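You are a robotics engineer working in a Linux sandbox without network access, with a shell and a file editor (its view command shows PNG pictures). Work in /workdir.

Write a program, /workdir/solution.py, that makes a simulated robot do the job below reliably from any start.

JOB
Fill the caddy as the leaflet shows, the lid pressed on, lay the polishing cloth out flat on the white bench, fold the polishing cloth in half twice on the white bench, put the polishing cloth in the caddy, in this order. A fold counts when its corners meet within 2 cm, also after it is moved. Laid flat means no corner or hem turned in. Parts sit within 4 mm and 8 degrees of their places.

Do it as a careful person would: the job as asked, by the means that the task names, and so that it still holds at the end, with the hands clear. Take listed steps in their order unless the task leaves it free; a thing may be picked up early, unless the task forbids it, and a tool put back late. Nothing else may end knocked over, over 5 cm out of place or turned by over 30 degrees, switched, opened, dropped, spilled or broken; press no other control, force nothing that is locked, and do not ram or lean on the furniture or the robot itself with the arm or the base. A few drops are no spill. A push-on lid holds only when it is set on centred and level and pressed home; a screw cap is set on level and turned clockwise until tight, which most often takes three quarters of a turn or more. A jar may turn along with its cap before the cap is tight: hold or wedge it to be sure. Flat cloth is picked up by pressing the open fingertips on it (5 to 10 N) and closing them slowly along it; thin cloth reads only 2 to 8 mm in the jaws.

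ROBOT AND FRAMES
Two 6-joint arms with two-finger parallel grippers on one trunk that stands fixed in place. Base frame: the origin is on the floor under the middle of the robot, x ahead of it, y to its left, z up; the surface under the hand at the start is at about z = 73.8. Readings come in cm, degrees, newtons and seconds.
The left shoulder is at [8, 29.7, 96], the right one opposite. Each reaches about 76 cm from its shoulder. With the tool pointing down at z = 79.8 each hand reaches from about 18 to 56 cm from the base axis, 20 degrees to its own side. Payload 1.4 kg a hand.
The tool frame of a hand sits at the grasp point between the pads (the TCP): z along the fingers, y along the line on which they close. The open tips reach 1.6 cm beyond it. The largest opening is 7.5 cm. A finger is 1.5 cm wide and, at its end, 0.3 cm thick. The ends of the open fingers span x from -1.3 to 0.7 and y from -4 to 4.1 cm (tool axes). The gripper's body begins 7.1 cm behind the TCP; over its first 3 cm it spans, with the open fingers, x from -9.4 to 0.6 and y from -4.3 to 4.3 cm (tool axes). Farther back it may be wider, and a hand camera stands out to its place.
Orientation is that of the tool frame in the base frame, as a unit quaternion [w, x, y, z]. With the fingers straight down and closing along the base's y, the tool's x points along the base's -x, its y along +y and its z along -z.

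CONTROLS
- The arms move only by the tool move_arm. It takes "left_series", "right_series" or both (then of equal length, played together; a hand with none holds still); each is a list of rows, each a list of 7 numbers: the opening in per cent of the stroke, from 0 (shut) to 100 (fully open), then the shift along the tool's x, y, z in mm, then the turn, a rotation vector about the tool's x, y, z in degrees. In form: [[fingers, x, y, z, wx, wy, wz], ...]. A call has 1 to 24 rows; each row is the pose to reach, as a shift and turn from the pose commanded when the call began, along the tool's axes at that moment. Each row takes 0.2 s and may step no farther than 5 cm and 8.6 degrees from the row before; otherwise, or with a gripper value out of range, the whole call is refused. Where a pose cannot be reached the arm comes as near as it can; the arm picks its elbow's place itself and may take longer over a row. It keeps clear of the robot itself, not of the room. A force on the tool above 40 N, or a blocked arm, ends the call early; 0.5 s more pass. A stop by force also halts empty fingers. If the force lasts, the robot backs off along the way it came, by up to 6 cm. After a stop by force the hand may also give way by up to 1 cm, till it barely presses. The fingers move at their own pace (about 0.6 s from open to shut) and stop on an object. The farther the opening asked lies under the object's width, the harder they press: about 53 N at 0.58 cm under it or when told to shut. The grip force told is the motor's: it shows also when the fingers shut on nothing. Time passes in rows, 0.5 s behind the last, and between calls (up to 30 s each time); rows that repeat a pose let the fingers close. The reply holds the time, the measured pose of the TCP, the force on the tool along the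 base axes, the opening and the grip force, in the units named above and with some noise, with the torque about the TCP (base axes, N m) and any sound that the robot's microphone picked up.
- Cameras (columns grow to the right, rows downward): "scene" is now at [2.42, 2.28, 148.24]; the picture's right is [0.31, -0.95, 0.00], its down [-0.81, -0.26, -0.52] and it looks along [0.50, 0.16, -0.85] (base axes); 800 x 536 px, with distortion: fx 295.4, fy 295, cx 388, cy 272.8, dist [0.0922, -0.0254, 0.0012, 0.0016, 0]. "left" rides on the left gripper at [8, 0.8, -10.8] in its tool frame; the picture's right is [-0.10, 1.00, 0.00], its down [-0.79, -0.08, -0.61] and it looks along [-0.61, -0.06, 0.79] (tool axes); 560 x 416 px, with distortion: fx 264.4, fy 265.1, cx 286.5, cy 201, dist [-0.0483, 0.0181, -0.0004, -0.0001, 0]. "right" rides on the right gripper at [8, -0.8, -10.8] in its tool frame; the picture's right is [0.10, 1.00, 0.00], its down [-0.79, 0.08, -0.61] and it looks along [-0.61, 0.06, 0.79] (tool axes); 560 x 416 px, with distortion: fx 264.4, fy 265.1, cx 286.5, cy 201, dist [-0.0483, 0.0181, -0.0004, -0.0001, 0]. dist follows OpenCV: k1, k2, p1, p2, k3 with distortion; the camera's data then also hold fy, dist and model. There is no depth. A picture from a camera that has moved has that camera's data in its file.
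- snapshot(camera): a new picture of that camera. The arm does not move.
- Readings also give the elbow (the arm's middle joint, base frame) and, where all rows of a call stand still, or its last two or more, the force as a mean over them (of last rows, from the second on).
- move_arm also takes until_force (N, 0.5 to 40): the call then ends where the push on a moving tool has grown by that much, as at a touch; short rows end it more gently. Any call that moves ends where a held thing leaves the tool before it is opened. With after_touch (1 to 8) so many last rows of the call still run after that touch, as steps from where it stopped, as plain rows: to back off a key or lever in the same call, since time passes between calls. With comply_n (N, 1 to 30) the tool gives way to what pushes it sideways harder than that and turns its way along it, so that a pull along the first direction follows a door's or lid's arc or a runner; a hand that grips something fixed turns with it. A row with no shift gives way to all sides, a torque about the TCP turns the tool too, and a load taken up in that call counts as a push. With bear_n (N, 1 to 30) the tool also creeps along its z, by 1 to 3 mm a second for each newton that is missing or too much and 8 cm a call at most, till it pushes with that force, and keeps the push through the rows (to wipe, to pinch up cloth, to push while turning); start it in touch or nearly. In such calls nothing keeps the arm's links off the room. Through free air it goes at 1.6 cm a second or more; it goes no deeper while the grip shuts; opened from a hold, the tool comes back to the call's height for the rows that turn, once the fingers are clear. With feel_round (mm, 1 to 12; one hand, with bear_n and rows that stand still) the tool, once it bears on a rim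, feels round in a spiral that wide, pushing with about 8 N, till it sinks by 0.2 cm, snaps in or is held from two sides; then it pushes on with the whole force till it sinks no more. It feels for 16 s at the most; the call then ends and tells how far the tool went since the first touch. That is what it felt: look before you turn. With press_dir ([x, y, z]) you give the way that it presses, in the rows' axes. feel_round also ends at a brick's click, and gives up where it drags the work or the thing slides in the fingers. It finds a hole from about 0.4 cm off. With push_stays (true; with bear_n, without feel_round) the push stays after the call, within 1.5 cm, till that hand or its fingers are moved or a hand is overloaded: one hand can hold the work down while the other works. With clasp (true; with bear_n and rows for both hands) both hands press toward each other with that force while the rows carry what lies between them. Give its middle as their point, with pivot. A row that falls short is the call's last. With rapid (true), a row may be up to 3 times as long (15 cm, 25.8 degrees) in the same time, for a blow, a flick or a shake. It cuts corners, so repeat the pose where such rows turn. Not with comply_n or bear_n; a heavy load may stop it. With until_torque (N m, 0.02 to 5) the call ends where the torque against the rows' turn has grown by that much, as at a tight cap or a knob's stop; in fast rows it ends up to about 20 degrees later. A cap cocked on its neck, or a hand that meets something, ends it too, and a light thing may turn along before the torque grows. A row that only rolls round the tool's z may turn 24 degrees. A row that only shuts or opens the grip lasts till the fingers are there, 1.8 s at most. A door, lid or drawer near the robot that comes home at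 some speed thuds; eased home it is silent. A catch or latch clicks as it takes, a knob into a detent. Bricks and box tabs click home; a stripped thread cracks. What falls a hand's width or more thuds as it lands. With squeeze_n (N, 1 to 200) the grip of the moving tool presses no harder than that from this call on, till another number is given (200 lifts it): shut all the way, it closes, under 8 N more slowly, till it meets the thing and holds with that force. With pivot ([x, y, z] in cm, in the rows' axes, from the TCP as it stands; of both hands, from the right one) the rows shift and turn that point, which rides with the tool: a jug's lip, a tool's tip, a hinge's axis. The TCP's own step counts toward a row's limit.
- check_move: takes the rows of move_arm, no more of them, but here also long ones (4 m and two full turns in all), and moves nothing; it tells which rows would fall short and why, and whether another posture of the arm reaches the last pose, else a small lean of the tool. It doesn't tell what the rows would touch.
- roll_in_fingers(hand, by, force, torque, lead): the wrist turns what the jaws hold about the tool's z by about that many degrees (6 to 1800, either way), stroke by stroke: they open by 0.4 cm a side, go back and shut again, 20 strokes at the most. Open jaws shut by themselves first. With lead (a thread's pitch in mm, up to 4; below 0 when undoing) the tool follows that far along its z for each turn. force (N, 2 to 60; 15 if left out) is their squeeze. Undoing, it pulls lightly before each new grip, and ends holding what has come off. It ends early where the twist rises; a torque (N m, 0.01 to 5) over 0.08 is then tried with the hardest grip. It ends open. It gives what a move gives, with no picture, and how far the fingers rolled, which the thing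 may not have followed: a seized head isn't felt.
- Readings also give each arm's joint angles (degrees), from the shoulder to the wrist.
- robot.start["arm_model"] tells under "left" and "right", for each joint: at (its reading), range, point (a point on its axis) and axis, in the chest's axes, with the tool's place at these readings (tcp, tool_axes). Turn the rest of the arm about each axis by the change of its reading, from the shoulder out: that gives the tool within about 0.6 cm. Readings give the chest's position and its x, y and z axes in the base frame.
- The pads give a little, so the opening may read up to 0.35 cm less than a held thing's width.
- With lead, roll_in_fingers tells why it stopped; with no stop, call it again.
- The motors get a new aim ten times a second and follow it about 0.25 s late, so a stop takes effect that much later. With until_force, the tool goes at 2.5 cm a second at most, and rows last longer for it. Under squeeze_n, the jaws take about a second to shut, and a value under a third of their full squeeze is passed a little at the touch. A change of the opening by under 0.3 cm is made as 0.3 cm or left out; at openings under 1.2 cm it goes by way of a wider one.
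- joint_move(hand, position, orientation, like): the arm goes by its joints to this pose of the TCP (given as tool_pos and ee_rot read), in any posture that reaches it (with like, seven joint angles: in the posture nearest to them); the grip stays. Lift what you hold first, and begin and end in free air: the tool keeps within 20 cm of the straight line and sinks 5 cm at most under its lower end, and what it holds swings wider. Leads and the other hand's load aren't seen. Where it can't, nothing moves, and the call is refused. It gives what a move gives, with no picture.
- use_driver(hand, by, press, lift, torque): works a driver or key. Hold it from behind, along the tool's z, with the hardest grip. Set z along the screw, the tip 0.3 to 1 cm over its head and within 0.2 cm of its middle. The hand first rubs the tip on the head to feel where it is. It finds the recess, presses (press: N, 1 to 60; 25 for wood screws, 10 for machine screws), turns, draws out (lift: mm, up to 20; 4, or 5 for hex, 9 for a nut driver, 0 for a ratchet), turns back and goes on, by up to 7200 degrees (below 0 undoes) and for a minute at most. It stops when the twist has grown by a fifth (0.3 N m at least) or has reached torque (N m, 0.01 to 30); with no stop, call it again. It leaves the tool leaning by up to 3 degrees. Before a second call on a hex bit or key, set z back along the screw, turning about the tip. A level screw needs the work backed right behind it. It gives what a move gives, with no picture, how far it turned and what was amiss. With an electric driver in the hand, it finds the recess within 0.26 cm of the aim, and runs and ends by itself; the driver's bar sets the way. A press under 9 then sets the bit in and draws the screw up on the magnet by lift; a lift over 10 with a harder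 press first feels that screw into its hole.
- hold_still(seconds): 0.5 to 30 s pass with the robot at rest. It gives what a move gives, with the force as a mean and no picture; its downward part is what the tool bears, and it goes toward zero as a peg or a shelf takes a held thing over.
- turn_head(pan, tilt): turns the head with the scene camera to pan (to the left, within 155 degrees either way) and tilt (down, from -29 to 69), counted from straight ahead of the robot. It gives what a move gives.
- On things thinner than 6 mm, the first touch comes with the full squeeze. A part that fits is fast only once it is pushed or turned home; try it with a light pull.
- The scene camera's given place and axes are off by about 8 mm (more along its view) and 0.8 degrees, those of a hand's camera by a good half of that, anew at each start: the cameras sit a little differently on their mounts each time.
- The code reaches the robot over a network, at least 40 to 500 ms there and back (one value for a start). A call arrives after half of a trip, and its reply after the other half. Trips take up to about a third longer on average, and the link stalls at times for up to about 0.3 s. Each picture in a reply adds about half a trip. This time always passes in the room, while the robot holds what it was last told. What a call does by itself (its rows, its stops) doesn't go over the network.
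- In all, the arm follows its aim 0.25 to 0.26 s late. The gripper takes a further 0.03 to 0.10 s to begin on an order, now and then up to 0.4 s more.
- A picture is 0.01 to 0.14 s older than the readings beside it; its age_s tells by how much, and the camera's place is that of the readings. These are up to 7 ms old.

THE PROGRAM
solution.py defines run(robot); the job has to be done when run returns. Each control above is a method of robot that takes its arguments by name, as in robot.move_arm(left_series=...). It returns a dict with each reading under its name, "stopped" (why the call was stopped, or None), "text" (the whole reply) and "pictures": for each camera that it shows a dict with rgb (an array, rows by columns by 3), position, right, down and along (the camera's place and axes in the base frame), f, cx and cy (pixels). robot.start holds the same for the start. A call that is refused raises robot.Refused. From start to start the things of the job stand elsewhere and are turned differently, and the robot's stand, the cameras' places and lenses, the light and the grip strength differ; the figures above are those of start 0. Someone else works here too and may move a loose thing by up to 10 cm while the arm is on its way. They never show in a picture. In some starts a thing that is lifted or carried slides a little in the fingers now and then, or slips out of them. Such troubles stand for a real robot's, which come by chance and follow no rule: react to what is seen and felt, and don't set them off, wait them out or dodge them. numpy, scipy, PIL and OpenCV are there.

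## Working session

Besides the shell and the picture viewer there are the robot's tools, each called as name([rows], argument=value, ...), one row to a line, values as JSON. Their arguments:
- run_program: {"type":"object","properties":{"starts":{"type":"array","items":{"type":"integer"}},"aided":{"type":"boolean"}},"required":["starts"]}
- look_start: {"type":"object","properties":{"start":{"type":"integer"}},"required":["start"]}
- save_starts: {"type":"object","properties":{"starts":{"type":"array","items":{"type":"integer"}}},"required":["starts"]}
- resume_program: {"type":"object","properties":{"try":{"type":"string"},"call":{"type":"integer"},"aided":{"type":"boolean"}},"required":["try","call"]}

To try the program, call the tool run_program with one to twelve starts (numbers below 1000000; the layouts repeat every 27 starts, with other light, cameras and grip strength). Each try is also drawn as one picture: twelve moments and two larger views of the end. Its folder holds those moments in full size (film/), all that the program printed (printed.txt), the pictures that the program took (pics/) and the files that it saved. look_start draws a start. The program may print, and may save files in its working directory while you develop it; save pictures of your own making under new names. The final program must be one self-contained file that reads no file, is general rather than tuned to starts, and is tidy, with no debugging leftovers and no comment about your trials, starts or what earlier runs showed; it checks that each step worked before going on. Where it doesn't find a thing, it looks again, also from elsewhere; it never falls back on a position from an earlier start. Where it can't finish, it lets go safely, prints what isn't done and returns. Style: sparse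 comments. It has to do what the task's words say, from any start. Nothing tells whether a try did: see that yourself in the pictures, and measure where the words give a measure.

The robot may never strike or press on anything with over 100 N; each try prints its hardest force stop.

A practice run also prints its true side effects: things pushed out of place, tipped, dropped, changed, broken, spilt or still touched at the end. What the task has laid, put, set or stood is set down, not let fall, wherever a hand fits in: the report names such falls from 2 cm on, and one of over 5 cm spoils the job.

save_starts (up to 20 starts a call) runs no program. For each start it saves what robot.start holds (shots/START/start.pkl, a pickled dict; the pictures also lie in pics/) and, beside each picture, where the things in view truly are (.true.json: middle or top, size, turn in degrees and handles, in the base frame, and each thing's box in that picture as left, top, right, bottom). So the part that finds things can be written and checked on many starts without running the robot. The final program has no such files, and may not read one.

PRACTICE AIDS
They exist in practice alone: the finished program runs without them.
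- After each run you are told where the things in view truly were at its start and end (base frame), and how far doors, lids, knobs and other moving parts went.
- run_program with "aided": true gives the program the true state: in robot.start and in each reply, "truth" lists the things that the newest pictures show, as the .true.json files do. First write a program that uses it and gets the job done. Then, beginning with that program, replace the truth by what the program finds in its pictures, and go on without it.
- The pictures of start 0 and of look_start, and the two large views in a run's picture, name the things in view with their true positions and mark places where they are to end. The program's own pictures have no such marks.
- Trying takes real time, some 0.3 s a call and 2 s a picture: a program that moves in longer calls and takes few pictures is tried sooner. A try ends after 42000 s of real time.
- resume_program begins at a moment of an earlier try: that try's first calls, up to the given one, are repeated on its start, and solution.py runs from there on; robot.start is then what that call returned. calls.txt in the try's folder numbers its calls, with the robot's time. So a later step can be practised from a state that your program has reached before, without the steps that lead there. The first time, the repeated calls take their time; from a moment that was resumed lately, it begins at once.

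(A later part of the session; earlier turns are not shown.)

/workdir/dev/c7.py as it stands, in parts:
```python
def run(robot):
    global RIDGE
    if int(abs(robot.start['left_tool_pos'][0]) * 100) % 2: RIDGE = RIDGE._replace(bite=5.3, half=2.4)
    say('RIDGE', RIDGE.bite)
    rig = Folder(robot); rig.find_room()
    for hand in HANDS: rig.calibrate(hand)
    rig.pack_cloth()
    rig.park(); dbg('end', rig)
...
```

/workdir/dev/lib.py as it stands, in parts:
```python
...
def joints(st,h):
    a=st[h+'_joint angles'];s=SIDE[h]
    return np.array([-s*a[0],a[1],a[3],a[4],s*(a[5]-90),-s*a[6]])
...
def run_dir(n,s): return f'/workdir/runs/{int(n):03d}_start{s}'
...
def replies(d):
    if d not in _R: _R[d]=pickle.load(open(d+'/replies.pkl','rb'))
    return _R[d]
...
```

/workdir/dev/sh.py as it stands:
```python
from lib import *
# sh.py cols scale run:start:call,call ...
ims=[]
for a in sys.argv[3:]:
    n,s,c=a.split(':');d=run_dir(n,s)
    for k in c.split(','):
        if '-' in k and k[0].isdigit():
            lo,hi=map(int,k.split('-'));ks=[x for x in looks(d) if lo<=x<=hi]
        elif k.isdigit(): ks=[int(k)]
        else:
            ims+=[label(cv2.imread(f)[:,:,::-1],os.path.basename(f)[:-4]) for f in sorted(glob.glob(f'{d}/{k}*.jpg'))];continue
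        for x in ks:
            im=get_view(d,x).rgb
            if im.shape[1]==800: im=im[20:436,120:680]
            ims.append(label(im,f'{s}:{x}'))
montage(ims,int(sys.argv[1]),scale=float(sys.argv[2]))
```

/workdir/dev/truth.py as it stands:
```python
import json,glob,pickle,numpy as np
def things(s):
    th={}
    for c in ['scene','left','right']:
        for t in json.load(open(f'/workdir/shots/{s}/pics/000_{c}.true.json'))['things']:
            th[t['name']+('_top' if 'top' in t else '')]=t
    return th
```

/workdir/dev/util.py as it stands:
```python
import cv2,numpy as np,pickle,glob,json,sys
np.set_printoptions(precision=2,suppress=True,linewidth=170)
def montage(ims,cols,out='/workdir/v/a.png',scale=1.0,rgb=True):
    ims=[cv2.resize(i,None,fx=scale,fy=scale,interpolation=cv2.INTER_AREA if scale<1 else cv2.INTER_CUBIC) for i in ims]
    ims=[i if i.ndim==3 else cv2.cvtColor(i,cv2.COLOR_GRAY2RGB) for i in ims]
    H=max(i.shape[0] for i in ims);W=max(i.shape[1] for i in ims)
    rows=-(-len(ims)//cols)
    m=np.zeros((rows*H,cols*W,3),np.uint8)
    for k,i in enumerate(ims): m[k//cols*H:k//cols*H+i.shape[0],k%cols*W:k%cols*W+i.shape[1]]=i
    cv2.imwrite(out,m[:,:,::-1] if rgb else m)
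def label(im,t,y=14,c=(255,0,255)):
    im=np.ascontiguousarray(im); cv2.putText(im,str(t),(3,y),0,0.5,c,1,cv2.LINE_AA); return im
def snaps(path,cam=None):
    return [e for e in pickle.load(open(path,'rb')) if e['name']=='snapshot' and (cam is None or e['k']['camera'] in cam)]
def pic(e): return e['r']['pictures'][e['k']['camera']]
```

run_program(starts=[0,1,2,3,4,5,8,10,17,18,23,26], aided=true)

```text
start 0: the program ran to its end; ended at 559 s after 206 calls; force stops 0; side effects: none; picture: runs/066_start0/film.png
truly, at the start (base frame, cm): caddy middle [46.2, -12.1, 75.3], turned -82.0 degrees; beeswax tin middle [56.1, 29.7, 76.0], turned 144.0 degrees; round wax brush middle [44.3, 9.9, 79.3], turned -113.0 degrees; small oil flask middle [62.3, 19.0, 77.9], turned -163.0 degrees; cork block middle [32.2, 19.9, 76.2], turned 8.0 degrees; tin lid middle [47.4, 19.7, 74.3], turned -8.0 degrees; polishing cloth middle [40.2, 47.3, 75.9], its own corners [[43.9, 43.3, 73.9], [48.3, 48.9, 75.6], [37.1, 49.9, 78.7], [27.5, 44.0, 73.9]], 22% lying open; white bench top [57.0, 19.7, 73.8], turned -81.0 degrees; caddy top [42.2, -12.6, 74.4], turned -82.0 degrees; brush stand middle [52.2, 5.8, 75.0], turned -81.0 degrees
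truly, at the end (base frame, cm): caddy middle [46.2, -12.1, 75.3], turned -82.0 degrees; beeswax tin middle [55.8, 29.7, 76.0], turned 144.0 degrees; round wax brush middle [39.1, 7.8, 75.0], turned -71.0 degrees; small oil flask middle [62.5, 19.0, 77.9], turned -154.0 degrees; cork block middle [32.2, 19.9, 76.2], turned 8.0 degrees; tin lid middle [48.0, 18.7, 74.3], turned -18.0 degrees; polishing cloth middle [49.1, 25.1, 74.8], its own corners [[37.1, 26.3, 73.9], [45.7, 41.2, 74.0], [44.6, 26.4, 74.6], [59.5, 11.2, 73.9]], 43% lying open; white bench top [57.0, 19.7, 73.8], turned -81.0 degrees; caddy top [42.2, -12.6, 74.4], turned -82.0 degrees
KeyError: 'enough'
ere it had been seen a51 a49 75:the cloth wasn't where it had been seen a49 a48 103:the cloth wasn't where it had been seen a48 117:the cloth wasn't where it had been seen a48 125:the cloth wasn't where it had been seen a48 139:the cloth wasn't where it had been seen a48 147:the cloth wasn't where it had been seen a48 196:the cloth wasn't gripped a47 204:the cloth wasn't where it had been seen a47 real 1513s

start 1: the program ran to its end; ended at 812 s after 361 calls; force stops 0; side effects: wk stand was pushed out of place; wk cloth is still touched; picture: runs/066_start1/film.png
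truly, at the start (base frame, cm): caddy middle [57.6, -25.3, 76.1], turned 84.0 degrees; beeswax tin middle [39.9, 17.4, 76.8], turned 6.0 degrees; round wax brush middle [66.3, 0.0, 80.1], turned 35.0 degrees; small oil flask middle [38.0, -6.7, 78.8], turned 163.0 degrees; cork block middle [42.2, 6.4, 77.0], turned 29.0 degrees; tin lid middle [54.7, 7.5, 75.2], turned -123.0 degrees; polishing cloth middle [43.7, 34.3, 77.0], its own corners [[47.2, 31.8, 74.7], [53.9, 35.9, 76.3], [45.5, 39.7, 76.5], [31.7, 33.5, 74.7]], 21% lying open; white bench top [63.7, 6.3, 74.6], turned -85.0 degrees; caddy top [61.6, -25.8, 75.2], turned 84.0 degrees; brush stand middle [63.5, -3.5, 75.8], turned -76.0 degrees
truly, at the end (base frame, cm): caddy middle [57.6, -25.3, 76.1], turned 84.0 degrees; beeswax tin middle [39.9, 17.4, 76.8], turned 6.0 degrees; round wax brush middle [67.2, 0.4, 80.1], turned 44.0 degrees; small oil flask middle [38.0, -6.7, 78.8], turned 163.0 degrees; cork block middle [41.7, 7.4, 77.0], turned 27.0 degrees; tin lid middle [55.8, 6.3, 75.2], turned -122.0 degrees; polishing cloth middle [55.7, 9.8, 76.2], its own corners [[55.9, -2.7, 74.7], [57.1, 15.9, 74.7], [46.2, 24.4, 75.1], [51.5, 12.8, 74.7]], 27% lying open; white bench top [63.7, 6.3, 74.6], turned -85.0 degrees; brush stand middle [69.0, -3.1, 75.8], turned -71.0 degrees; leaflet middle [85.5, 0.8, 87.9], turned -91.0 degrees
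KeyError: 'time'
a22 a56 a89 145:the cloth wasn't gripped a88 a41 a32 a78 290:the cloth wasn't gripped a80 330:the cloth has slipped a23 a31 real 2462s

start 2: the program ran to its end; ended at 794 s after 298 calls; force stops 0; side effects: wk cloth is still touched; picture: runs/066_start2/film.png
truly, at the start (base frame, cm): caddy middle [26.8, -52.5, 75.0], turned 68.0 degrees; beeswax tin middle [38.2, -18.4, 75.7], turned -167.0 degrees; round wax brush middle [53.4, -19.3, 79.0], turned 17.0 degrees; small oil flask middle [28.1, -30.6, 77.6], turned 9.0 degrees; cork block middle [41.6, -31.0, 75.9], turned -120.0 degrees; tin lid middle [34.0, -8.0, 74.0], turned 152.0 degrees; polishing cloth middle [53.7, 6.4, 75.7], its own corners [[54.5, 0.0, 73.6], [61.5, 0.0, 75.0], [57.8, 9.8, 74.4], [43.5, 9.5, 73.6]], 19% lying open; white bench top [52.1, -30.3, 73.5], turned -122.0 degrees; caddy top [30.5, -54.0, 74.1], turned 68.0 degrees; brush stand middle [39.3, -37.7, 74.7], turned -122.0 degrees; leaflet middle [64.8, -48.5, 86.8], turned -119.0 degrees
truly, at the end (base frame, cm): caddy middle [26.8, -52.5, 75.0], turned 68.0 degrees; beeswax tin middle [37.7, -18.9, 75.7], turned -165.0 degrees; round wax brush middle [59.7, -21.6, 74.7], turned 104.0 degrees; small oil flask middle [28.1, -30.6, 77.6], turned 9.0 degrees; cork block middle [40.4, -31.0, 75.9], turned -124.0 degrees; tin lid middle [34.0, -8.0, 74.0], turned 152.0 degrees; polishing cloth middle [76.9, -6.7, 90.6], its own corners [[71.2, 4.9, 98.4], [80.0, -19.8, 102.4], [82.7, -20.4, 76.7], [75.2, 4.3, 77.9]], 11% lying open; white bench top [52.1, -30.3, 73.5], turned -122.0 degrees; caddy top [30.5, -54.0, 74.1], turned 68.0 degrees; leaflet middle [65.3, -48.7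, 86.8], turned -119.0 degrees
KeyError: 'time'
a21 a55 a38 a37 a31 a40 a67 a93 a88 a88 real 2409s

start 3: the program ran to its end; ended at 869 s after 338 calls; force stops 0; side effects: wk brush on the floor; wk cloth is still touched; picture: runs/066_start3/film.png
truly, at the start (base frame, cm): caddy middle [38.9, -30.1, 74.5], turned -96.0 degrees; beeswax tin middle [38.7, -8.6, 75.2], turned 177.0 degrees; round wax brush middle [37.3, -0.1, 78.5], turned -103.0 degrees; small oil flask middle [54.3, -4.5, 77.2], turned -39.0 degrees; cork block middle [45.6, -13.1, 75.4], turned -171.0 degrees; tin lid middle [63.9, 1.7, 73.6], turned 84.0 degrees; polishing cloth middle [48.8, 32.1, 75.2], its own corners [[54.7, 28.9, 73.1], [58.0, 35.3, 74.0], [48.8, 36.9, 77.3], [39.2, 24.1, 73.2]], 19% lying open; white bench top [60.6, -2.1, 73.0], turned -96.0 degrees; caddy top [34.9, -29.7, 73.6], turned -96.0 degrees; brush stand middle [52.3, -14.2, 74.2], turned -96.0 degrees
truly, at the end (base frame, cm): caddy middle [38.9, -30.1, 74.5], turned -96.0 degrees; beeswax tin middle [38.8, -8.7, 75.2], turned 177.0 degrees; round wax brush middle [39.7, 15.7, 0.2], turned 126.0 degrees; small oil flask middle [54.5, -4.7, 77.2], turned -41.0 degrees; cork block middle [45.6, -13.1, 75.4], turned -171.0 degrees; tin lid middle [64.0, 1.5, 73.6], turned 84.0 degrees; polishing cloth middle [44.6, 22.5, 73.4], its own corners [[30.3, 9.7, 74.7], [57.6, 7.7, 73.1], [57.9, 35.0, 75.2], [31.8, 37.4, 73.3]], 90% lying open; white bench top [60.6, -2.1, 73.0], turned -96.0 degrees; brush stand middle [52.3, -14.2, 74.2], turned -96.0 degrees; leaflet middle [80.5, -0.7, 86.3], turned -91.0 degrees
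KeyError: 'time'
a23 20:the cloth wasn't where it had been seen a23 a31 a34 a30 a30 a37 a58 a62 a86 a91 a90 real 2412s

start 4: the program ran to its end; ended at 882 s after 397 calls; force stops 0; side effects: wk cloth is still touched; picture: runs/066_start4/film.png
truly, at the start (base frame, cm): caddy middle [43.0, -33.7, 74.8], turned -100.0 degrees; beeswax tin middle [32.7, -2.9, 75.5], turned -146.0 degrees; round wax brush middle [33.4, 7.2, 78.8], turned 91.0 degrees; small oil flask middle [59.5, 1.8, 77.4], turned -46.0 degrees; cork block middle [51.6, -3.2, 75.7], turned 156.0 degrees; tin lid middle [61.3, -7.7, 73.8], turned 1.0 degrees; polishing cloth middle [48.0, 27.1, 75.3], its own corners [[50.8, 25.7, 73.3], [57.2, 31.7, 74.9], [47.4, 32.2, 76.4], [33.8, 25.1, 73.3]], 27% lying open; white bench top [59.0, -2.8, 73.3], turned -95.0 degrees; caddy top [39.1, -32.9, 73.8], turned -100.0 degrees; brush stand middle [51.0, -15.2, 74.5], turned -95.0 degrees; leaflet middle [77.3, -15.7, 86.5], turned -90.0 degrees
truly, at the end (base frame, cm): caddy middle [43.0, -33.7, 74.8], turned -100.0 degrees; beeswax tin middle [32.8, -3.0, 75.5], turned -145.0 degrees; small oil flask middle [60.6, 1.8, 77.4], turned -37.0 degrees; cork block middle [57.6, -6.2, 75.7], turned 135.0 degrees; polishing cloth middle [49.2, 21.6, 73.8], its own corners [[45.3, 41.8, 73.6], [65.4, 26.5, 76.0], [50.0, 2.6, 77.2], [33.8, 18.4, 73.3]], 89% lying open; white bench top [59.0, -2.8, 73.3], turned -95.0 degrees; brush stand middle [51.0, -15.2, 74.5], turned -95.0 degrees; leaflet middle [77.3, -15.7, 86.5], turned -90.0 degrees
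KeyError: 'time'
a29 a53 a40 a44 a50 a44 a85 a83 a88 a94 real 2403s

start 5: the program ran to its end; ended at 769 s after 313 calls; force stops 0; side effects: wk cloth is still touched; picture: runs/066_start5/film.png
truly, at the start (base frame, cm): caddy middle [41.3, -33.6, 74.8], turned 82.0 degrees; beeswax tin middle [36.0, -6.9, 75.5], turned -151.0 degrees; round wax brush middle [48.0, -3.4, 78.8], turned -29.0 degrees; small oil flask middle [54.6, -7.8, 77.4], turned 40.0 degrees; cork block middle [49.5, 14.8, 75.7], turned 135.0 degrees; tin lid middle [58.4, 6.0, 73.8], turned -155.0 degrees; polishing cloth middle [47.6, 24.6, 75.1], its own corners [[51.6, 23.0, 73.4], [56.2, 28.1, 75.2], [45.0, 24.9, 77.6], [37.8, 20.8, 73.4]], 24% lying open; white bench top [57.1, -2.8, 73.3], turned -97.0 degrees; caddy top [45.3, -34.2, 73.9], turned 82.0 degrees; brush stand middle [48.7, -14.9, 74.5], turned -97.0 degrees
truly, at the end (base frame, cm): caddy middle [41.3, -33.6, 74.8], turned 82.0 degrees; beeswax tin middle [36.0, -6.9, 75.5], turned -151.0 degrees; round wax brush middle [48.0, -3.4, 78.8], turned -29.0 degrees; small oil flask middle [54.6, -7.8, 77.4], turned 40.0 degrees; cork block middle [49.2, 15.1, 75.7], turned 137.0 degrees; tin lid middle [58.8, 5.9, 73.8], turned -156.0 degrees; polishing cloth middle [65.4, 8.4, 89.8], its own corners [[57.6, -4.3, 101.0], [67.2, 21.3, 101.5], [72.3, 22.1, 76.4], [61.1, -2.6, 75.9]], 11% lying open; white bench top [57.1, -2.8, 73.3], turned -97.0 degrees; leaflet middle [75.6, -11.3, 86.5], turned -98.0 degrees; brush stand middle [48.7, -14.9, 74.5], turned -97.0 degrees
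KeyError: 'time'
a27 a59 102:the cloth wasn't gripped a62 a72 a82 a84 a82 a79 real 2403s

start 8: the program ran to its end; ended at 888 s after 388 calls; force stops 0; side effects: wk cloth is still touched; picture: runs/066_start8/film.png
truly, at the start (base frame, cm): caddy middle [43.3, -35.8, 74.5], turned 95.0 degrees; beeswax tin middle [40.4, -9.2, 75.2], turned -154.0 degrees; round wax brush middle [62.6, -11.0, 78.5], turned -18.0 degrees; small oil flask middle [43.5, -20.6, 77.2], turned 171.0 degrees; cork block middle [62.1, 7.3, 75.4], turned 7.0 degrees; tin lid middle [54.2, 1.4, 73.6], turned 74.0 degrees; polishing cloth middle [45.7, 29.8, 75.1], its own corners [[49.3, 26.7, 73.1], [53.8, 34.4, 76.2], [46.0, 34.9, 74.2], [32.7, 26.7, 73.1]], 24% lying open; white bench top [60.1, -1.3, 73.0], turned -88.0 degrees; caddy top [47.2, -35.4, 73.6], turned 95.0 degrees; brush stand middle [53.6, -14.5, 74.2], turned -88.0 degrees
truly, at the end (base frame, cm): caddy middle [43.3, -35.8, 74.5], turned 95.0 degrees; beeswax tin middle [40.4, -9.2, 75.2], turned -154.0 degrees; round wax brush middle [62.6, -11.0, 78.5], turned -18.0 degrees; small oil flask middle [43.5, -20.6, 77.2], turned 171.0 degrees; cork block middle [63.7, 7.3, 75.4], turned 13.0 degrees; tin lid middle [54.2, 1.4, 73.6], turned 74.0 degrees; polishing cloth middle [40.7, 21.3, 98.5], its own corners [[41.3, 6.5, 84.9], [38.4, 33.1, 87.0], [40.6, 35.6, 111.0], [41.8, 9.7, 108.1]], 15% lying open; white bench top [60.1, -1.3, 73.0], turned -88.0 degrees; caddy top [47.2, -35.4, 73.6], turned 95.0 degrees
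KeyError: 'time'
a26 a47 a91 a44 a59 a81 a84 a96 293:the right hand didn't get to the cloth a95 a94 a97 real 2410s

start 10: the program ran to its end; ended at 807 s after 327 calls; force stops 0; side effects: wk cloth is still touched; picture: runs/066_start10/film.png
truly, at the start (base frame, cm): caddy middle [35.4, -41.9, 76.2], turned -95.0 degrees; beeswax tin middle [28.3, -11.1, 76.9], turned 23.0 degrees; round wax brush middle [54.3, -28.4, 80.2], turned 10.0 degrees; small oil flask middle [38.3, -20.0, 78.9], turned -179.0 degrees; cork block middle [50.9, 3.9, 77.1], turned -42.0 degrees; tin lid middle [56.5, -14.5, 75.3], turned 1.0 degrees; polishing cloth middle [53.4, 14.1, 76.9], its own corners [[56.1, 9.4, 74.8], [63.0, 7.8, 76.5], [54.3, 16.6, 81.1], [40.9, 18.4, 74.8]], 23% lying open; white bench top [57.3, -14.6, 74.7], turned -105.0 degrees; caddy top [31.4, -41.6, 75.3], turned -95.0 degrees; brush stand middle [47.3, -25.4, 75.9], turned -105.0 degrees
truly, at the end (base frame, cm): caddy middle [35.4, -41.9, 76.2], turned -95.0 degrees; beeswax tin middle [28.3, -11.1, 76.9], turned 23.0 degrees; round wax brush middle [54.3, -28.4, 80.2], turned 10.0 degrees; small oil flask middle [38.3, -20.0, 78.9], turned -179.0 degrees; tin lid middle [56.5, -14.5, 75.3], turned 1.0 degrees; polishing cloth middle [45.3, 3.5, 75.7], its own corners [[28.5, -7.1, 74.9], [37.0, 19.9, 76.9], [62.4, 13.0, 74.9], [54.6, -12.2, 77.5]], 84% lying open; white bench top [57.3, -14.6, 74.7], turned -105.0 degrees; brush stand middle [47.2, -25.6, 75.9], turned -105.0 degrees
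KeyError: 'time'
a25 a47 a73 a72 a69 a87 a87 a88 a83 a86 real 2401s

start 17: the program ran to its end; ended at 371 s after 141 calls; force stops 0; side effects: none; picture: runs/066_start17/film.png
truly, at the start (base frame, cm): caddy middle [62.8, -28.1, 75.0], turned -90.0 degrees; beeswax tin middle [66.0, 17.3, 75.7], turned -127.0 degrees; round wax brush middle [62.2, 8.5, 79.0], turned 15.0 degrees; small oil flask middle [61.2, -2.3, 77.7], turned 81.0 degrees; cork block middle [52.9, 7.3, 75.9], turned 77.0 degrees; tin lid middle [79.2, -0.9, 74.1], turned 92.0 degrees; polishing cloth middle [60.3, 36.5, 75.9], its own corners [[64.3, 33.0, 73.6], [70.1, 40.2, 74.7], [59.9, 41.4, 78.7], [48.6, 32.5, 73.7]], 19% lying open; white bench top [75.2, 1.7, 73.5], turned -96.0 degrees; caddy top [58.8, -28.1, 74.1], turned -90.0 degrees
truly, at the end (base frame, cm): caddy middle [62.8, -28.1, 75.0], turned -90.0 degrees; round wax brush middle [63.7, 2.7, 74.7], turned 97.0 degrees; small oil flask middle [59.8, -2.1, 75.1], turned 120.0 degrees; cork block middle [53.0, 8.3, 75.9], turned 93.0 degrees; tin lid middle [79.2, -0.9, 74.1], turned 92.0 degrees; polishing cloth middle [68.1, 8.5, 75.2], its own corners [[69.4, 13.6, 74.1], [61.1, 19.2, 73.8], [63.4, 10.3, 73.7], [71.6, -7.0, 74.5]], 47% lying open; white bench top [75.2, 1.7, 73.5], turned -96.0 degrees; caddy top [58.8, -28.1, 74.1], turned -90.0 degrees
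<run_path>.Trouble: no hand reaches the cloth
a23 a42 a65 86:the cloth wasn't where it had been seen a63 124:the cloth wasn't gripped a63 138:the cloth has slipped a48 real 1112s

start 18: the program ran to its end; ended at 841 s after 380 calls; force stops 0; side effects: wk cloth is still touched; picture: runs/066_start18/film.png
truly, at the start (base frame, cm): caddy middle [28.1, -59.5, 76.3], turned -142.0 degrees; beeswax tin middle [43.5, -32.4, 77.0], turned -33.0 degrees; round wax brush middle [51.7, -34.7, 80.3], turned -126.0 degrees; small oil flask middle [33.0, -32.3, 79.0], turned -21.0 degrees; cork block middle [53.4, -48.4, 77.2], turned 43.0 degrees; tin lid middle [50.1, -24.4, 75.4], turned 141.0 degrees; polishing cloth middle [61.4, -2.0, 77.6], its own corners [[63.3, -5.7, 74.9], [71.6, -3.9, 76.3], [63.0, 3.1, 76.5], [49.0, -1.6, 74.9]], 17% lying open; white bench top [56.3, -39.1, 74.8], turned -126.0 degrees; caddy top [25.7, -56.4, 75.4], turned -142.0 degrees; brush stand middle [43.1, -45.6, 76.0], turned -126.0 degrees
truly, at the end (base frame, cm): caddy middle [28.1, -59.5, 76.3], turned -142.0 degrees; beeswax tin middle [43.5, -32.4, 77.0], turned -33.0 degrees; round wax brush middle [46.6, -36.9, 76.0], turned -73.0 degrees; small oil flask middle [33.0, -32.3, 79.0], turned -21.0 degrees; cork block middle [53.4, -48.4, 77.2], turned 43.0 degrees; polishing cloth middle [53.3, -18.5, 75.4], its own corners [[35.1, -16.4, 74.9], [55.2, -36.4, 76.3], [71.2, -18.5, 76.2], [50.6, -1.5, 77.3]], 78% lying open; caddy top [25.7, -56.4, 75.4], turned -142.0 degrees; leaflet middle [70.5, -53.2, 88.1], turned -132.0 degrees; brush stand middle [43.1, -45.6, 76.0], turned -126.0 degrees
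KeyError: 'time'
a20 a51 a75 95:the left hand didn't get to the cloth a75 a79 a88 a41 a43 a73 a96 361:the cloth wasn't gripped a79 real 2401s

start 23: the program ran to its end; ended at 875 s after 333 calls; force stops 0; side effects: wk cloth is still touched; picture: runs/066_start23/film.png
truly, at the start (base frame, cm): caddy middle [40.2, -31.9, 75.6], turned -76.0 degrees; beeswax tin middle [32.4, -8.9, 76.3], turned 139.0 degrees; round wax brush middle [50.6, 0.8, 79.6], turned 162.0 degrees; small oil flask middle [23.0, -8.2, 78.2], turned -94.0 degrees; cork block middle [41.1, -1.0, 76.5], turned 49.0 degrees; tin lid middle [25.3, 3.2, 74.6], turned 42.0 degrees; polishing cloth middle [29.2, 25.9, 76.4], its own corners [[32.8, 21.6, 74.2], [36.8, 27.2, 74.8], [27.1, 28.2, 79.2], [17.3, 21.0, 74.2]], 22% lying open; white bench top [52.4, 2.7, 74.1], turned -84.0 degrees; caddy top [36.3, -32.8, 74.7], turned -76.0 degrees; brush stand middle [46.9, -11.0, 75.3], turned -84.0 degrees; leaflet middle [71.1, -2.4, 87.3], turned -88.0 degrees
truly, at the end (base frame, cm): caddy middle [40.2, -31.9, 75.6], turned -76.0 degrees; beeswax tin middle [32.4, -8.9, 76.3], turned 139.0 degrees; round wax brush middle [54.7, -3.0, 75.3], turned -140.0 degrees; small oil flask middle [23.0, -8.2, 78.2], turned -94.0 degrees; cork block middle [41.1, -1.0, 76.5], turned 49.0 degrees; tin lid middle [25.3, 3.2, 74.6], turned 42.0 degrees; polishing cloth middle [44.9, 26.0, 74.4], its own corners [[36.4, 43.4, 74.8], [29.1, 20.8, 74.2], [51.6, 6.3, 74.4], [61.5, 32.0, 74.2]], 90% lying open; white bench top [52.4, 2.7, 74.1], turned -84.0 degrees; caddy top [36.3, -32.8, 74.7], turned -76.0 degrees
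KeyError: 'time'
a22 24:the cloth wasn't where it had been seen a22 a29 a65 a58 a67 a78 a34 a74 a85 real 2412s

start 26: the program ran to its end; ended at 948 s after 419 calls; force stops 12, the hardest at 65 N; side effects: wk cloth is still touched; picture: runs/066_start26/film.png
truly, at the start (base frame, cm): caddy middle [3.4, -59.9, 76.1], turned -136.0 degrees; beeswax tin middle [47.2, -44.2, 76.8], turned -123.0 degrees; round wax brush middle [37.4, -64.0, 80.1], turned -67.0 degrees; small oil flask middle [17.8, -36.0, 78.8], turned 113.0 degrees; cork block middle [34.4, -42.5, 77.0], turned 29.0 degrees; tin lid middle [36.6, -56.4, 75.2], turned -136.0 degrees; polishing cloth middle [49.6, -17.1, 77.2], its own corners [[49.1, -22.8, 74.7], [57.4, -24.6, 75.8], [53.0, -13.2, 77.4], [39.8, -9.6, 74.7]], 19% lying open; white bench top [38.7, -53.9, 74.6], turned -144.0 degrees; brush stand middle [24.1, -55.9, 75.8], turned -144.0 degrees
truly, at the end (base frame, cm): caddy middle [3.4, -59.9, 76.1], turned -136.0 degrees; beeswax tin middle [47.2, -44.2, 76.8], turned -123.0 degrees; round wax brush middle [33.2, -67.6, 75.8], turned -51.0 degrees; small oil flask middle [18.5, -36.3, 78.8], turned 103.0 degrees; cork block middle [32.9, -44.0, 77.0], turned 44.0 degrees; tin lid middle [36.6, -56.4, 75.2], turned -136.0 degrees; polishing cloth middle [36.3, -33.0, 75.9], its own corners [[39.8, -30.5, 75.2], [28.4, -27.5, 74.9], [43.6, -30.6, 74.7], [49.2, -35.1, 75.2]], 29% lying open; white bench top [38.7, -53.9, 74.6], turned -144.0 degrees; caddy top [0.6, -57.0, 75.2], turned -136.0 degrees; brush stand middle [24.1, -55.9, 75.8], turned -144.0 degrees; leaflet middle [41.7, -79.0, 87.9], turned -146.0 degrees
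KeyError: 'time'
a23 a40 a51 a52 a87 a79 a75 a98 a90 a34 real 2405s
```

```bash
cd /workdir/dev && grep -n " ! \|SLIP\|CLOTH" ../runs/066_start26/log.txt | cut -d: -f2- | cut -c1-150 | tr -s ' ' | head -40; for s in 8 18; do grep " ! \|SLIP\|area 0.9" ../runs/066_start$s/log.txt | cut -c1-150 | tr -s ' ' | head -14; done
```

```text
3 2s ! {'left': "row 1 (row 1: the arm would meet the robot's body; short by 2.8 cm and 0.0 degrees)", 'right': "row 
14 18s ! {'left': "row 2 (row 2: the arm would meet the robot's body; short by 2.8 cm and 5.0 degrees)"}
22 34s ! {'stopped': 'stopped in row 3 (left hand): the force on the tool passed its limit at 45 N (the readings are fr
23 35s ! {'stopped': 'stopped in row 3 (left hand): the force on the tool passed its limit at 46 N (the readings are fr
24 36s ! {'stopped': 'stopped in row 3 (left hand): the force on the tool passed its limit at 46 N (the readings are fr
30 45s ! {'stopped': 'stopped in row 3 (left hand): the force on the tool passed its limit at 46 N (the readings are fr
31 46s ! {'stopped': 'stopped in row 3 (left hand): the force on the tool passed its limit at 54 N (the readings are fr
32 47s ! {'stopped': 'stopped in row 3 (left hand): the force on the tool passed its limit at 65 N (the readings are fr
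35 51s CLOTH 0 area 0.23 flaw 17.09 open 0.19 
45 74s ! {'stopped': 'stopped in row 2 (left hand): the held thing left the tool; the commanded pose is now the measure
60 95s ! {'stopped': 'stopped in row 2 (left hand): the held thing left the tool; the commanded pose is now the measure
98 170s ! {'left': "row 1 (row 1: the arm can't take that pose from this posture; short by 0.0 cm and 5.0 degrees)"}
107 189s CLOTH 0 area 0.40 flaw 22.12 open 0.39 
127 252s CLOTH 0 area 0.51 flaw 11.52 open 0.48 
145 303s ! {'right': "row 3 (row 3: the arm would meet the robot's body; short by 0.8 cm and 0.0 degrees)"}
149 312s CLOTH 0 area 0.52 flaw 17.75 open 0.55 
185 399s CLOTH 0 area 0.87 flaw 7.08 open 0.82 
218 458s ! {'stopped': 'stopped in row 5 (left hand): the held thing left the tool; the commanded pose is now the measure
245 527s CLOTH 0 area 0.79 flaw 4.65 open 0.79 
280 623s CLOTH 0 area 0.75 flaw 6.58 open 0.73 
315 710s CLOTH 0 area 0.98 flaw 4.71 open 0.93 
318 726s ! {'stopped': 'stopped in row 3 (left hand): the arm was blocked; the commanded pose is now the measured one', '
322 733s ! {'stopped': 'stopped in row 5 (left hand): the held thing left the tool; the commanded pose is now the measure
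353 804s CLOTH 0 area 0.90 flaw 3.26 open 0.84 
383 869s ! {'stopped': 'stopped in row 1 (right hand): the held thing left the tool; the commanded pose is now the measur
396 904s ! {'right': "row 5 (row 5: the arm would meet the robot's body; short by 0.8 cm and 0.0 degrees)"}
399 908s CLOTH 0 area 0.34 flaw 17.66 open 0.31 
64 146s ! {'stopped': 'stopped in row 5 (left hand): the held thing left the tool; the commanded pose is now the measure
94 212s CLOTH 0 area 0.91 flaw 2.32 [-3. -0.4 -1.1 -1.4] 1.30 0.90 open 0.92 [1.4 1.7 0.1 0.1] 
116 259s ! {'stopped': 'stopped in row 17 (left hand): the held thing left the tool; the commanded pose is now the measur
223 505s ! {'stopped': 'stopped in row 5 (left hand): the held thing left the tool; the commanded pose is now the measure
276 630s CLOTH 0 area 0.96 flaw 1.94 [-0.4 -0.3 -0.6 -0.7] 2.70 1.90 open 0.97 [0.3 0.4 1.3 2. ] 
286 655s ! {'right': "row 17 (row 17: the arm would meet the robot's body; short by 1.2 cm and 0.0 degrees)"}
293 663s ! {'right': 'row 2 (row 2: the arm would meet the other arm; short by 1.3 cm and 3.0 degrees)'}
293 663s SLIP the right hand didn't get to the cloth
302 681s CLOTH 0 area 0.95 flaw 1.87 [-0.4 -0.5 -0.9 -0.6] 2.60 1.80 open 0.96 [0.9 0.5 1.3 2. ] 
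333 758s CLOTH 0 area 0.94 flaw 2.03 [-0.9 -0. -1. -1. ] 2.80 2.00 open 0.96 [0.7 0.4 0.9 2.5] 
366 836s CLOTH 0 area 0.97 flaw 1.92 [-0.4 -0.6 -0.6 -0.3] 2.70 1.90 open 0.97 [0.5 1.5 0.4 0.1] 
65 144s ! {'stopped': 'stopped in row 1 (left hand): the held thing left the tool; the commanded pose is now the measure
88 203s ! {'left': "row 23 (row 23: the arm would meet the robot's body; short by 1.1 cm and 0.0 degrees)"}
95 214s SLIP the left hand didn't get to the cloth
115 253s ! {'stopped': 'stopped in row 5 (left hand): the held thing left the tool; the commanded pose is now the measure
177 402s ! {'stopped': 'stopped in row 2 (right hand): the held thing left the tool; the commanded pose is now the measur
205 444s ! {'stopped': 'stopped in row 11 (left hand): the held thing left the tool; the commanded pose is now the measur
321 716s ! {'right': 'row 2 (row 2: the arm would meet the other arm; short by 0.9 cm and 1.0 degrees)'}
341 764s CLOTH 0 area 0.96 flaw 1.19 [ 0.6 -1.5 -1.3 -0.1] 1.10 0.90 open 0.95 [0.1 1.5 0.3 2.7] 
361 802s SLIP the cloth wasn't gripped
376 836s ! {'stopped': 'stopped in row 2 (right hand): the held thing left the tool; the commanded pose is now the measur
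```

```bash
cd /workdir/dev && python sh.py 4 0.9 66:8:c094,c276,c302,c333,c366,k278,k304,k335; ./lg 66 8 276 366 'follow\|route\| obs \|touch\| inf \|^ \|stretch\|STAGE' 150 | head -50
```

```text
276 630s CLOTH 0 area 0.96 flaw 1.94 [-0.4 -0.3 -0.6 -0.7] 2.70 1.90 open 0.97 [0.3 0.4 1.3 2. ] 
276 630s hold 1.44 3.21 l [ 6. 35.4] 0.24 r [31.7 33. ] 0.57
276 630s hold 1.44 1.59 l [31.7 33. ] 0.57 r [ 6. 35.4] 0.24
276 630s hold 1.43 2.14 l [30.1 8.4] 0.07 r [31.7 33. ] 0.57
285 651s pinch left 1.1/1 0.21 [-132. 0. -4.]
286 655s ! {'right': "row 17 (row 17: the arm would meet the robot's body; short by 1.2 cm and 0.0 degrees)"}
293 663s ! {'right': 'row 2 (row 2: the arm would meet the other arm; short by 1.3 cm and 3.0 degrees)'}
293 663s SLIP the right hand didn't get to the cloth
302 681s CLOTH 0 area 0.95 flaw 1.87 [-0.4 -0.5 -0.9 -0.6] 2.60 1.80 open 0.96 [0.9 0.5 1.3 2. ] 
302 681s hold 0.98 0.90 l [1.6 7.9] 0.60 r [ 3.8 33.5] 0.08
311 701s pinch left 0.9/0 0.29 [-43. -12. 1.]
320 721s pinch right 1.1/1 0.23 [97. 24. -4.]
324 729s lay -4.85 l [44 8]>[4 8] roll -76>-88 tilt -24 bank 0 lean 0 r [44 33]>[ 4 33] roll 57>30 tilt 35 bank 0 lean 0
333 758s CLOTH 0 area 0.94 flaw 2.03 [-0.9 -0. -1. -1. ] 2.80 2.00 open 0.96 [0.7 0.4 0.9 2.5] 
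333 758s hold 1.24 1.25 l [31.4 10.8] 0.08 r [30.8 35.6] 0.47
342 782s pinch right 1.1/1 0.21 [71. 46. 4.]
352 798s pinch left 1.2/5 1.20 [-89. -12. -4.]
356 806s lay -4.95 l [44 8]>[4 8] roll -96>-107 tilt -24 bank 0 lean 0 r [44 32]>[ 4 32] roll 37>10 tilt 46 bank 0 lean 0
366 836s CLOTH 0 area 0.97 flaw 1.92 [-0.4 -0.6 -0.6 -0.3] 2.70 1.90 open 0.97 [0.5 1.5 0.4 0.1] 
366 836s hold 1.61 1.18 l [30.9 5.6] 0.41 r [28.8 34.1] 0.12
```

View /workdir/v/a.png

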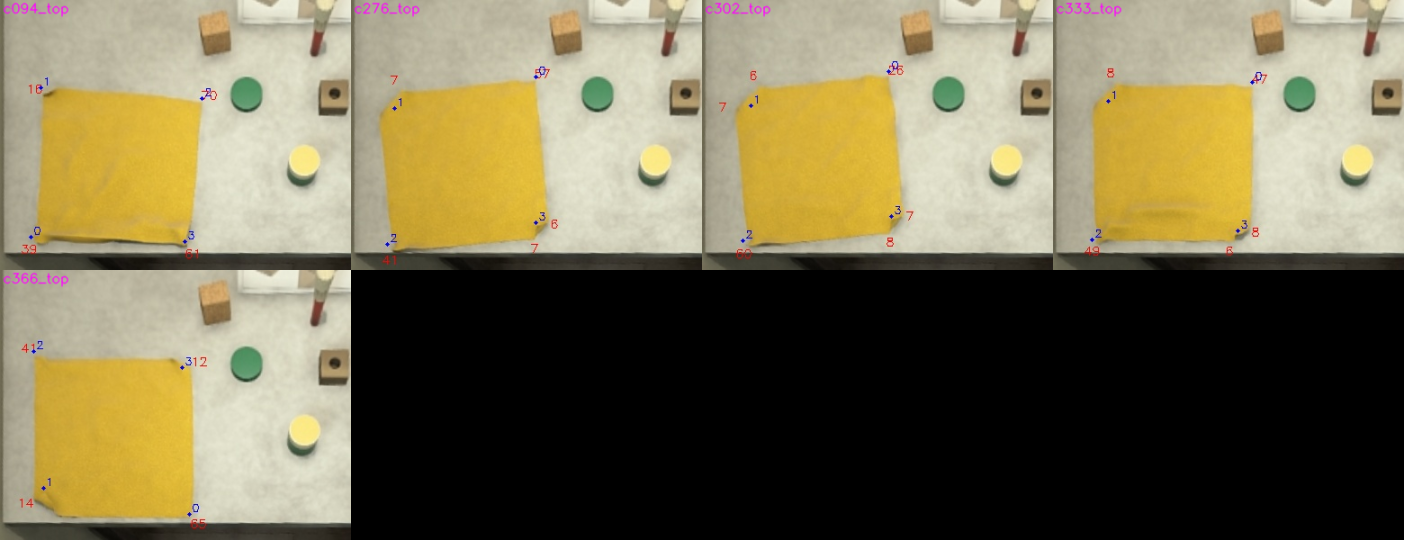

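```bash
cd /workdir/dev && ./lg 66 26 0 35 ' obs ' 150 | head -50; grep -n "def calibrate" -A32 parts.py; python - <<'E'
from lib import *
R=replies(run_dir(66,26))
for k in (0,3,13,14,15,16,21,22,23,24,25,30,32,33):
    r=R[k][2]
    if 'left_tool_pos' in r: print(k,R[k][0],np.round(joints(r,'left')),r['left_tool_pos'],r['left_wrist_force'])
E
```

```text
0 0s RIDGE 5.90
3 2s ! {'left': "row 1 (row 1: the arm would meet the robot's body; short by 2.8 cm and 0.0 degrees)", 'right': "row 
3 2s follow l n10 [ 51.38 -4.15 63.69 -50.91 1. 14.98] r n15 [ 61. -3.9 63.5 -51.26 0.69 -15.05] short: row 1 (row 1: the arm would
4 4s follow l n1 [-0.42 0.51 2.15 9.93 0.04 -1.45] r n1 [-0.66 -0. -0. 0.77 0.67 0.01] 
5 5s follow l n10 [ 50.74 -3.35 60.65 -52.24 -0.12 12.87] r n13 [ 55.71 -3.1 54.43 -65. 0.65 -13.59] stopped in row 4 (left hand): the 
6 7s follow l n1 [-0.38 1.19 3.09 13.14 -0.41 -3.03] r n1 [ 0.11 0.05 0.13 -0.56 0.07 0.36] 
7 8s follow l n10 [ 50.75 -1.84 60.71 -55.38 -2.53 9.24] r n13 [ 50.55 -2.13 50.41 -82.68 0.71 -12.21] stopped in row 5 (left hand): the 
8 10s follow l n1 [-0.03 0.85 3. 13.78 -0.66 -2.66] r n1 [ 0.25 -0.34 0.35 -0.17 0.33 0.9 ] 
9 11s follow l n9 [ 50.82 -0.75 60.33 -57.14 -4.88 5.09] r n13 [ 49.28 -2.06 49.14 -102.49 0.25 -11.44] stopped in row 4 (left hand)
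10 13s follow l n1 [-0.15 0.03 2.78 15.44 -0.14 -2.12] r n1 [-0.03 -0.37 0.32 -0.07 0.05 0.42] 
13 15s route left 38 0.30 [-4.49 2.6 ]
14 18s ! {'left': "row 2 (row 2: the arm would meet the robot's body; short by 2.8 cm and 5.0 degrees)"}
14 18s follow l n12 [ 58.37 0.67 59.55 -57.96 -2.84 1.45] short: row 2 (row 2: the arm would meet the robot's body; short by 2.8 cm and 5.0 
15 19s follow l n1 [-0.35 0.92 0.7 19.33 -1.16 -3. ] 
15 19s route left 37 0.30 [-3.41 2.6 ]
16 21s follow l n11 [ 54.69 2.61 58.22 -57.37 -0.04 -3.95] stopped in row 4 (left hand): the force on the tool passed its limit at 51 N (the 
16 21s route left 35 0.09 [-3.91 2.6 ]
17 22s follow l n9 [ 38.24 2.94 58.13 -57.49 1.78 -4.54] stopped in row 3 (left hand): the force on the tool passed its limit at 46 N (the r
17 22s route left 35 0.14 [-3.86 2.6 ]
18 23s follow l n9 [ -5.29 3.43 57.75 -57.55 -0.59 -3.91] stopped in row 4 (left hand): the force on the tool passed its limit at 44 N (the r
18 23s route right 56 0.80 [2.6 2.6]
19 28s follow r n18 [ 0.05 -0.23 0.63 -0.34 -1.09 0.03] 
21 29s track None caddy 0.80 [ 3.18 -60.18 74.88] False
21 29s track None tin 0.84 [ 47.41 -45.13 74.89] False
21 29s track None lid 0.94 [ 36.58 -57.26 74.89] False
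21 29s track None brush 0.16 [ -9.42 -45.55 74.89] False
21 29s track None flask 0.66 [ 18.05 -36.63 74.89] False
21 29s track None cork 0.83 [ 34.51 -43.35 74.88] False
21 29s track None stand 0.00 False False
21 29s route left 34 0.08 [-3.77 2.6 ]
22 34s ! {'stopped': 'stopped in row 3 (left hand): the force on the tool passed its limit at 45 N (the readings are fr
22 34s follow l n11 [ 52.86 4.16 57.21 -56.85 1.38 -4.42] stopped in row 3 (left hand): the force on the tool passed its limit at 45 N (the 
22 34s route left 34 0.16 [-3.83 2.6 ]
23 35s ! {'stopped': 'stopped in row 3 (left hand): the force on the tool passed its limit at 46 N (the readings are fr
23 35s follow l n10 [ 36.82 4.48 57.07 -56.75 2.71 -4.94] stopped in row 3 (left hand): the force on the tool passed its limit at 46 N (the 
23 35s route left 34 0.21 [-3.81 2.6 ]
24 36s ! {'stopped': 'stopped in row 3 (left hand): the force on the tool passed its limit at 46 N (the readings are fr
24 36s follow l n9 [ -7.48 4.88 56.76 -56.75 1.61 -4.8 ] stopped in row 3 (left hand): the force on the tool passed its limit at 46 N (the r
24 36s route right 21 0.80 [2.6 2.6]
25 39s follow r n9 [-0.07 0.08 0.28 -0.49 -0.22 -0.39] 
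27 40s calibrate right 0.8848301 [ 0.83 -0.1 0.29 -0.05 -3.39 -2.81]
27 40s route right 20 0.80 [2.6 2.6]
28 43s follow r n6 [-0.03 0.5 -0.04 0.11 -0. -0.19] 
29 43s calibrate right 0.926184 [ 0.93 0.04 0.41 0.14 -3.63 -2.93]
29 43s route left 34 0.15 [-3.75 2.6 ]
30 45s ! {'stopped': 'stopped in row 3 (left hand): the force on the tool passed its limit at 46 N (the readings are fr
30 45s follow l n11 [ 50.58 5.52 56.32 -56.1 3.78 -5.52] stopped in row 3 (left hand): the force on the tool passed its limit at 46 N (the 
30 45s route left 34 0.22 [-3.8 2.6]
31 46s ! {'stopped': 'stopped in row 3 (left hand): the force on the tool passed its limit at 54 N (the readings are fr
31 46s follow l n10 [ 34.8 6.18 56.05 -56.08 4.86 -5.78] stopped in row 3 (left hand): the force on the tool passed its limit at 54 N (the 
55:    def calibrate(self, hand):
56-        """Learns where a hand truly is by looking at the things that the head has seen."""
57-        self.park([OTHER[hand]])
58-        things = [self.world.place(name)[:3, 3] for name in self.world.riders(None) if name != "leaflet"]
59-        middle, count = np.mean(things, 0), 0
60-        for aside, far in ((0, 32), (-14, 28), (10, 28), (0, 40), (-20, 40)):
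61-            if self.peer(hand, middle + self.bench[:3, 1] * aside, far):
62-                view = self.look(hand)
63-                support = self.world.observe_all(view)
64-                dbg("calibrate", self, hand, support, self.world.joint_error(hand, self.q[hand]))
65-                if support >= 0.25:
66-                    count += 1
67-                    for name in ["bench"] + self.world.riders(None):
68-                        if name == "bench" or (name != "leaflet" and self.in_sight(view, name) > 0.5):
69-                            self.observe(view, name, 0.6)
70-            if count == 2:
71-                return
72-
73-    def track(self, view, name):
74-        """Finds a thing on the bench afresh; forgets it if its place shows empty."""
75-        world = self.world
76-        taken = [(other, world.place(other)) for other in world.riders(None)
77-                 if other == "caddy" != name or {name, other} == {"stand", "cork"}]
78-        score, T = find_thing(view, name, self.bench, taken)
79-        if name in PARTS and name != "lid" and score < 0.74:
80-            lying = find_thing(view, name, self.bench, taken, True)
81-            score, T = lying if lying[0] > score + 0.08 else (score, T)
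82-        dbg("track", self, view, name, score, T)
83-        if score < SURE[name]:
84-            if name in PARTS and name in world.on and self.in_sight(view, name) > 0.7:
85-                world.forget(name)
86-            return False
87-        upright = T[2, 2] > 0.9
0 start [ -0. -52. 164.  29.   1.  15.] [24.08, 31.41, 87.5] [-0.8, 0.3, -0.4]
3 move_arm [ -0. -52. 164.  29.   1.  15.] [24.09, 31.42, 87.53] [-0.5, 0.1, -0.9]
14 move_arm [ -7. -47. 160.  22.  -3.   2.] [27.43, 26.72, 90.27] [1.9, 4.8, -12.5]
15 move_arm [ -7. -46. 160.  17.  -4.  -2.] [28.52, 25.88, 90.68] [-10.3, 2.6, -12.8]
16 move_arm [-10. -45. 158.  23.  -0.  -4.] [27.42, 25.71, 90.36] [0.0, 0.8, -0.9]
22 move_arm [-12. -44. 157.  23.   2.  -4.] [27.44, 25.36, 90.37] [0.4, -0.3, 0.1]
23 move_arm [-13. -43. 157.  23.   3.  -5.] [27.43, 25.31, 90.34] [0.3, 1.0, -1.3]
24 move_arm [-13. -43. 157.  23.   2.  -5.] [27.51, 25.25, 90.4] [-0.9, -0.1, -0.6]
25 move_arm [-13. -43. 157.  23.   2.  -5.] [27.49, 25.26, 90.39] [-0.2, 0.7, -0.7]
30 move_arm [-15. -42. 156.  24.   4.  -6.] [27.37, 25.08, 90.33] [1.4, 0.6, -0.2]
32 move_arm [-14. -42. 155.  24.   2.  -5.] [27.48, 24.78, 90.49] [1.0, 1.2, -1.4]
33 move_arm [-14. -42. 155.  24.   2.  -5.] [27.45, 24.79, 90.46] [1.7, -0.1, -1.5]
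```

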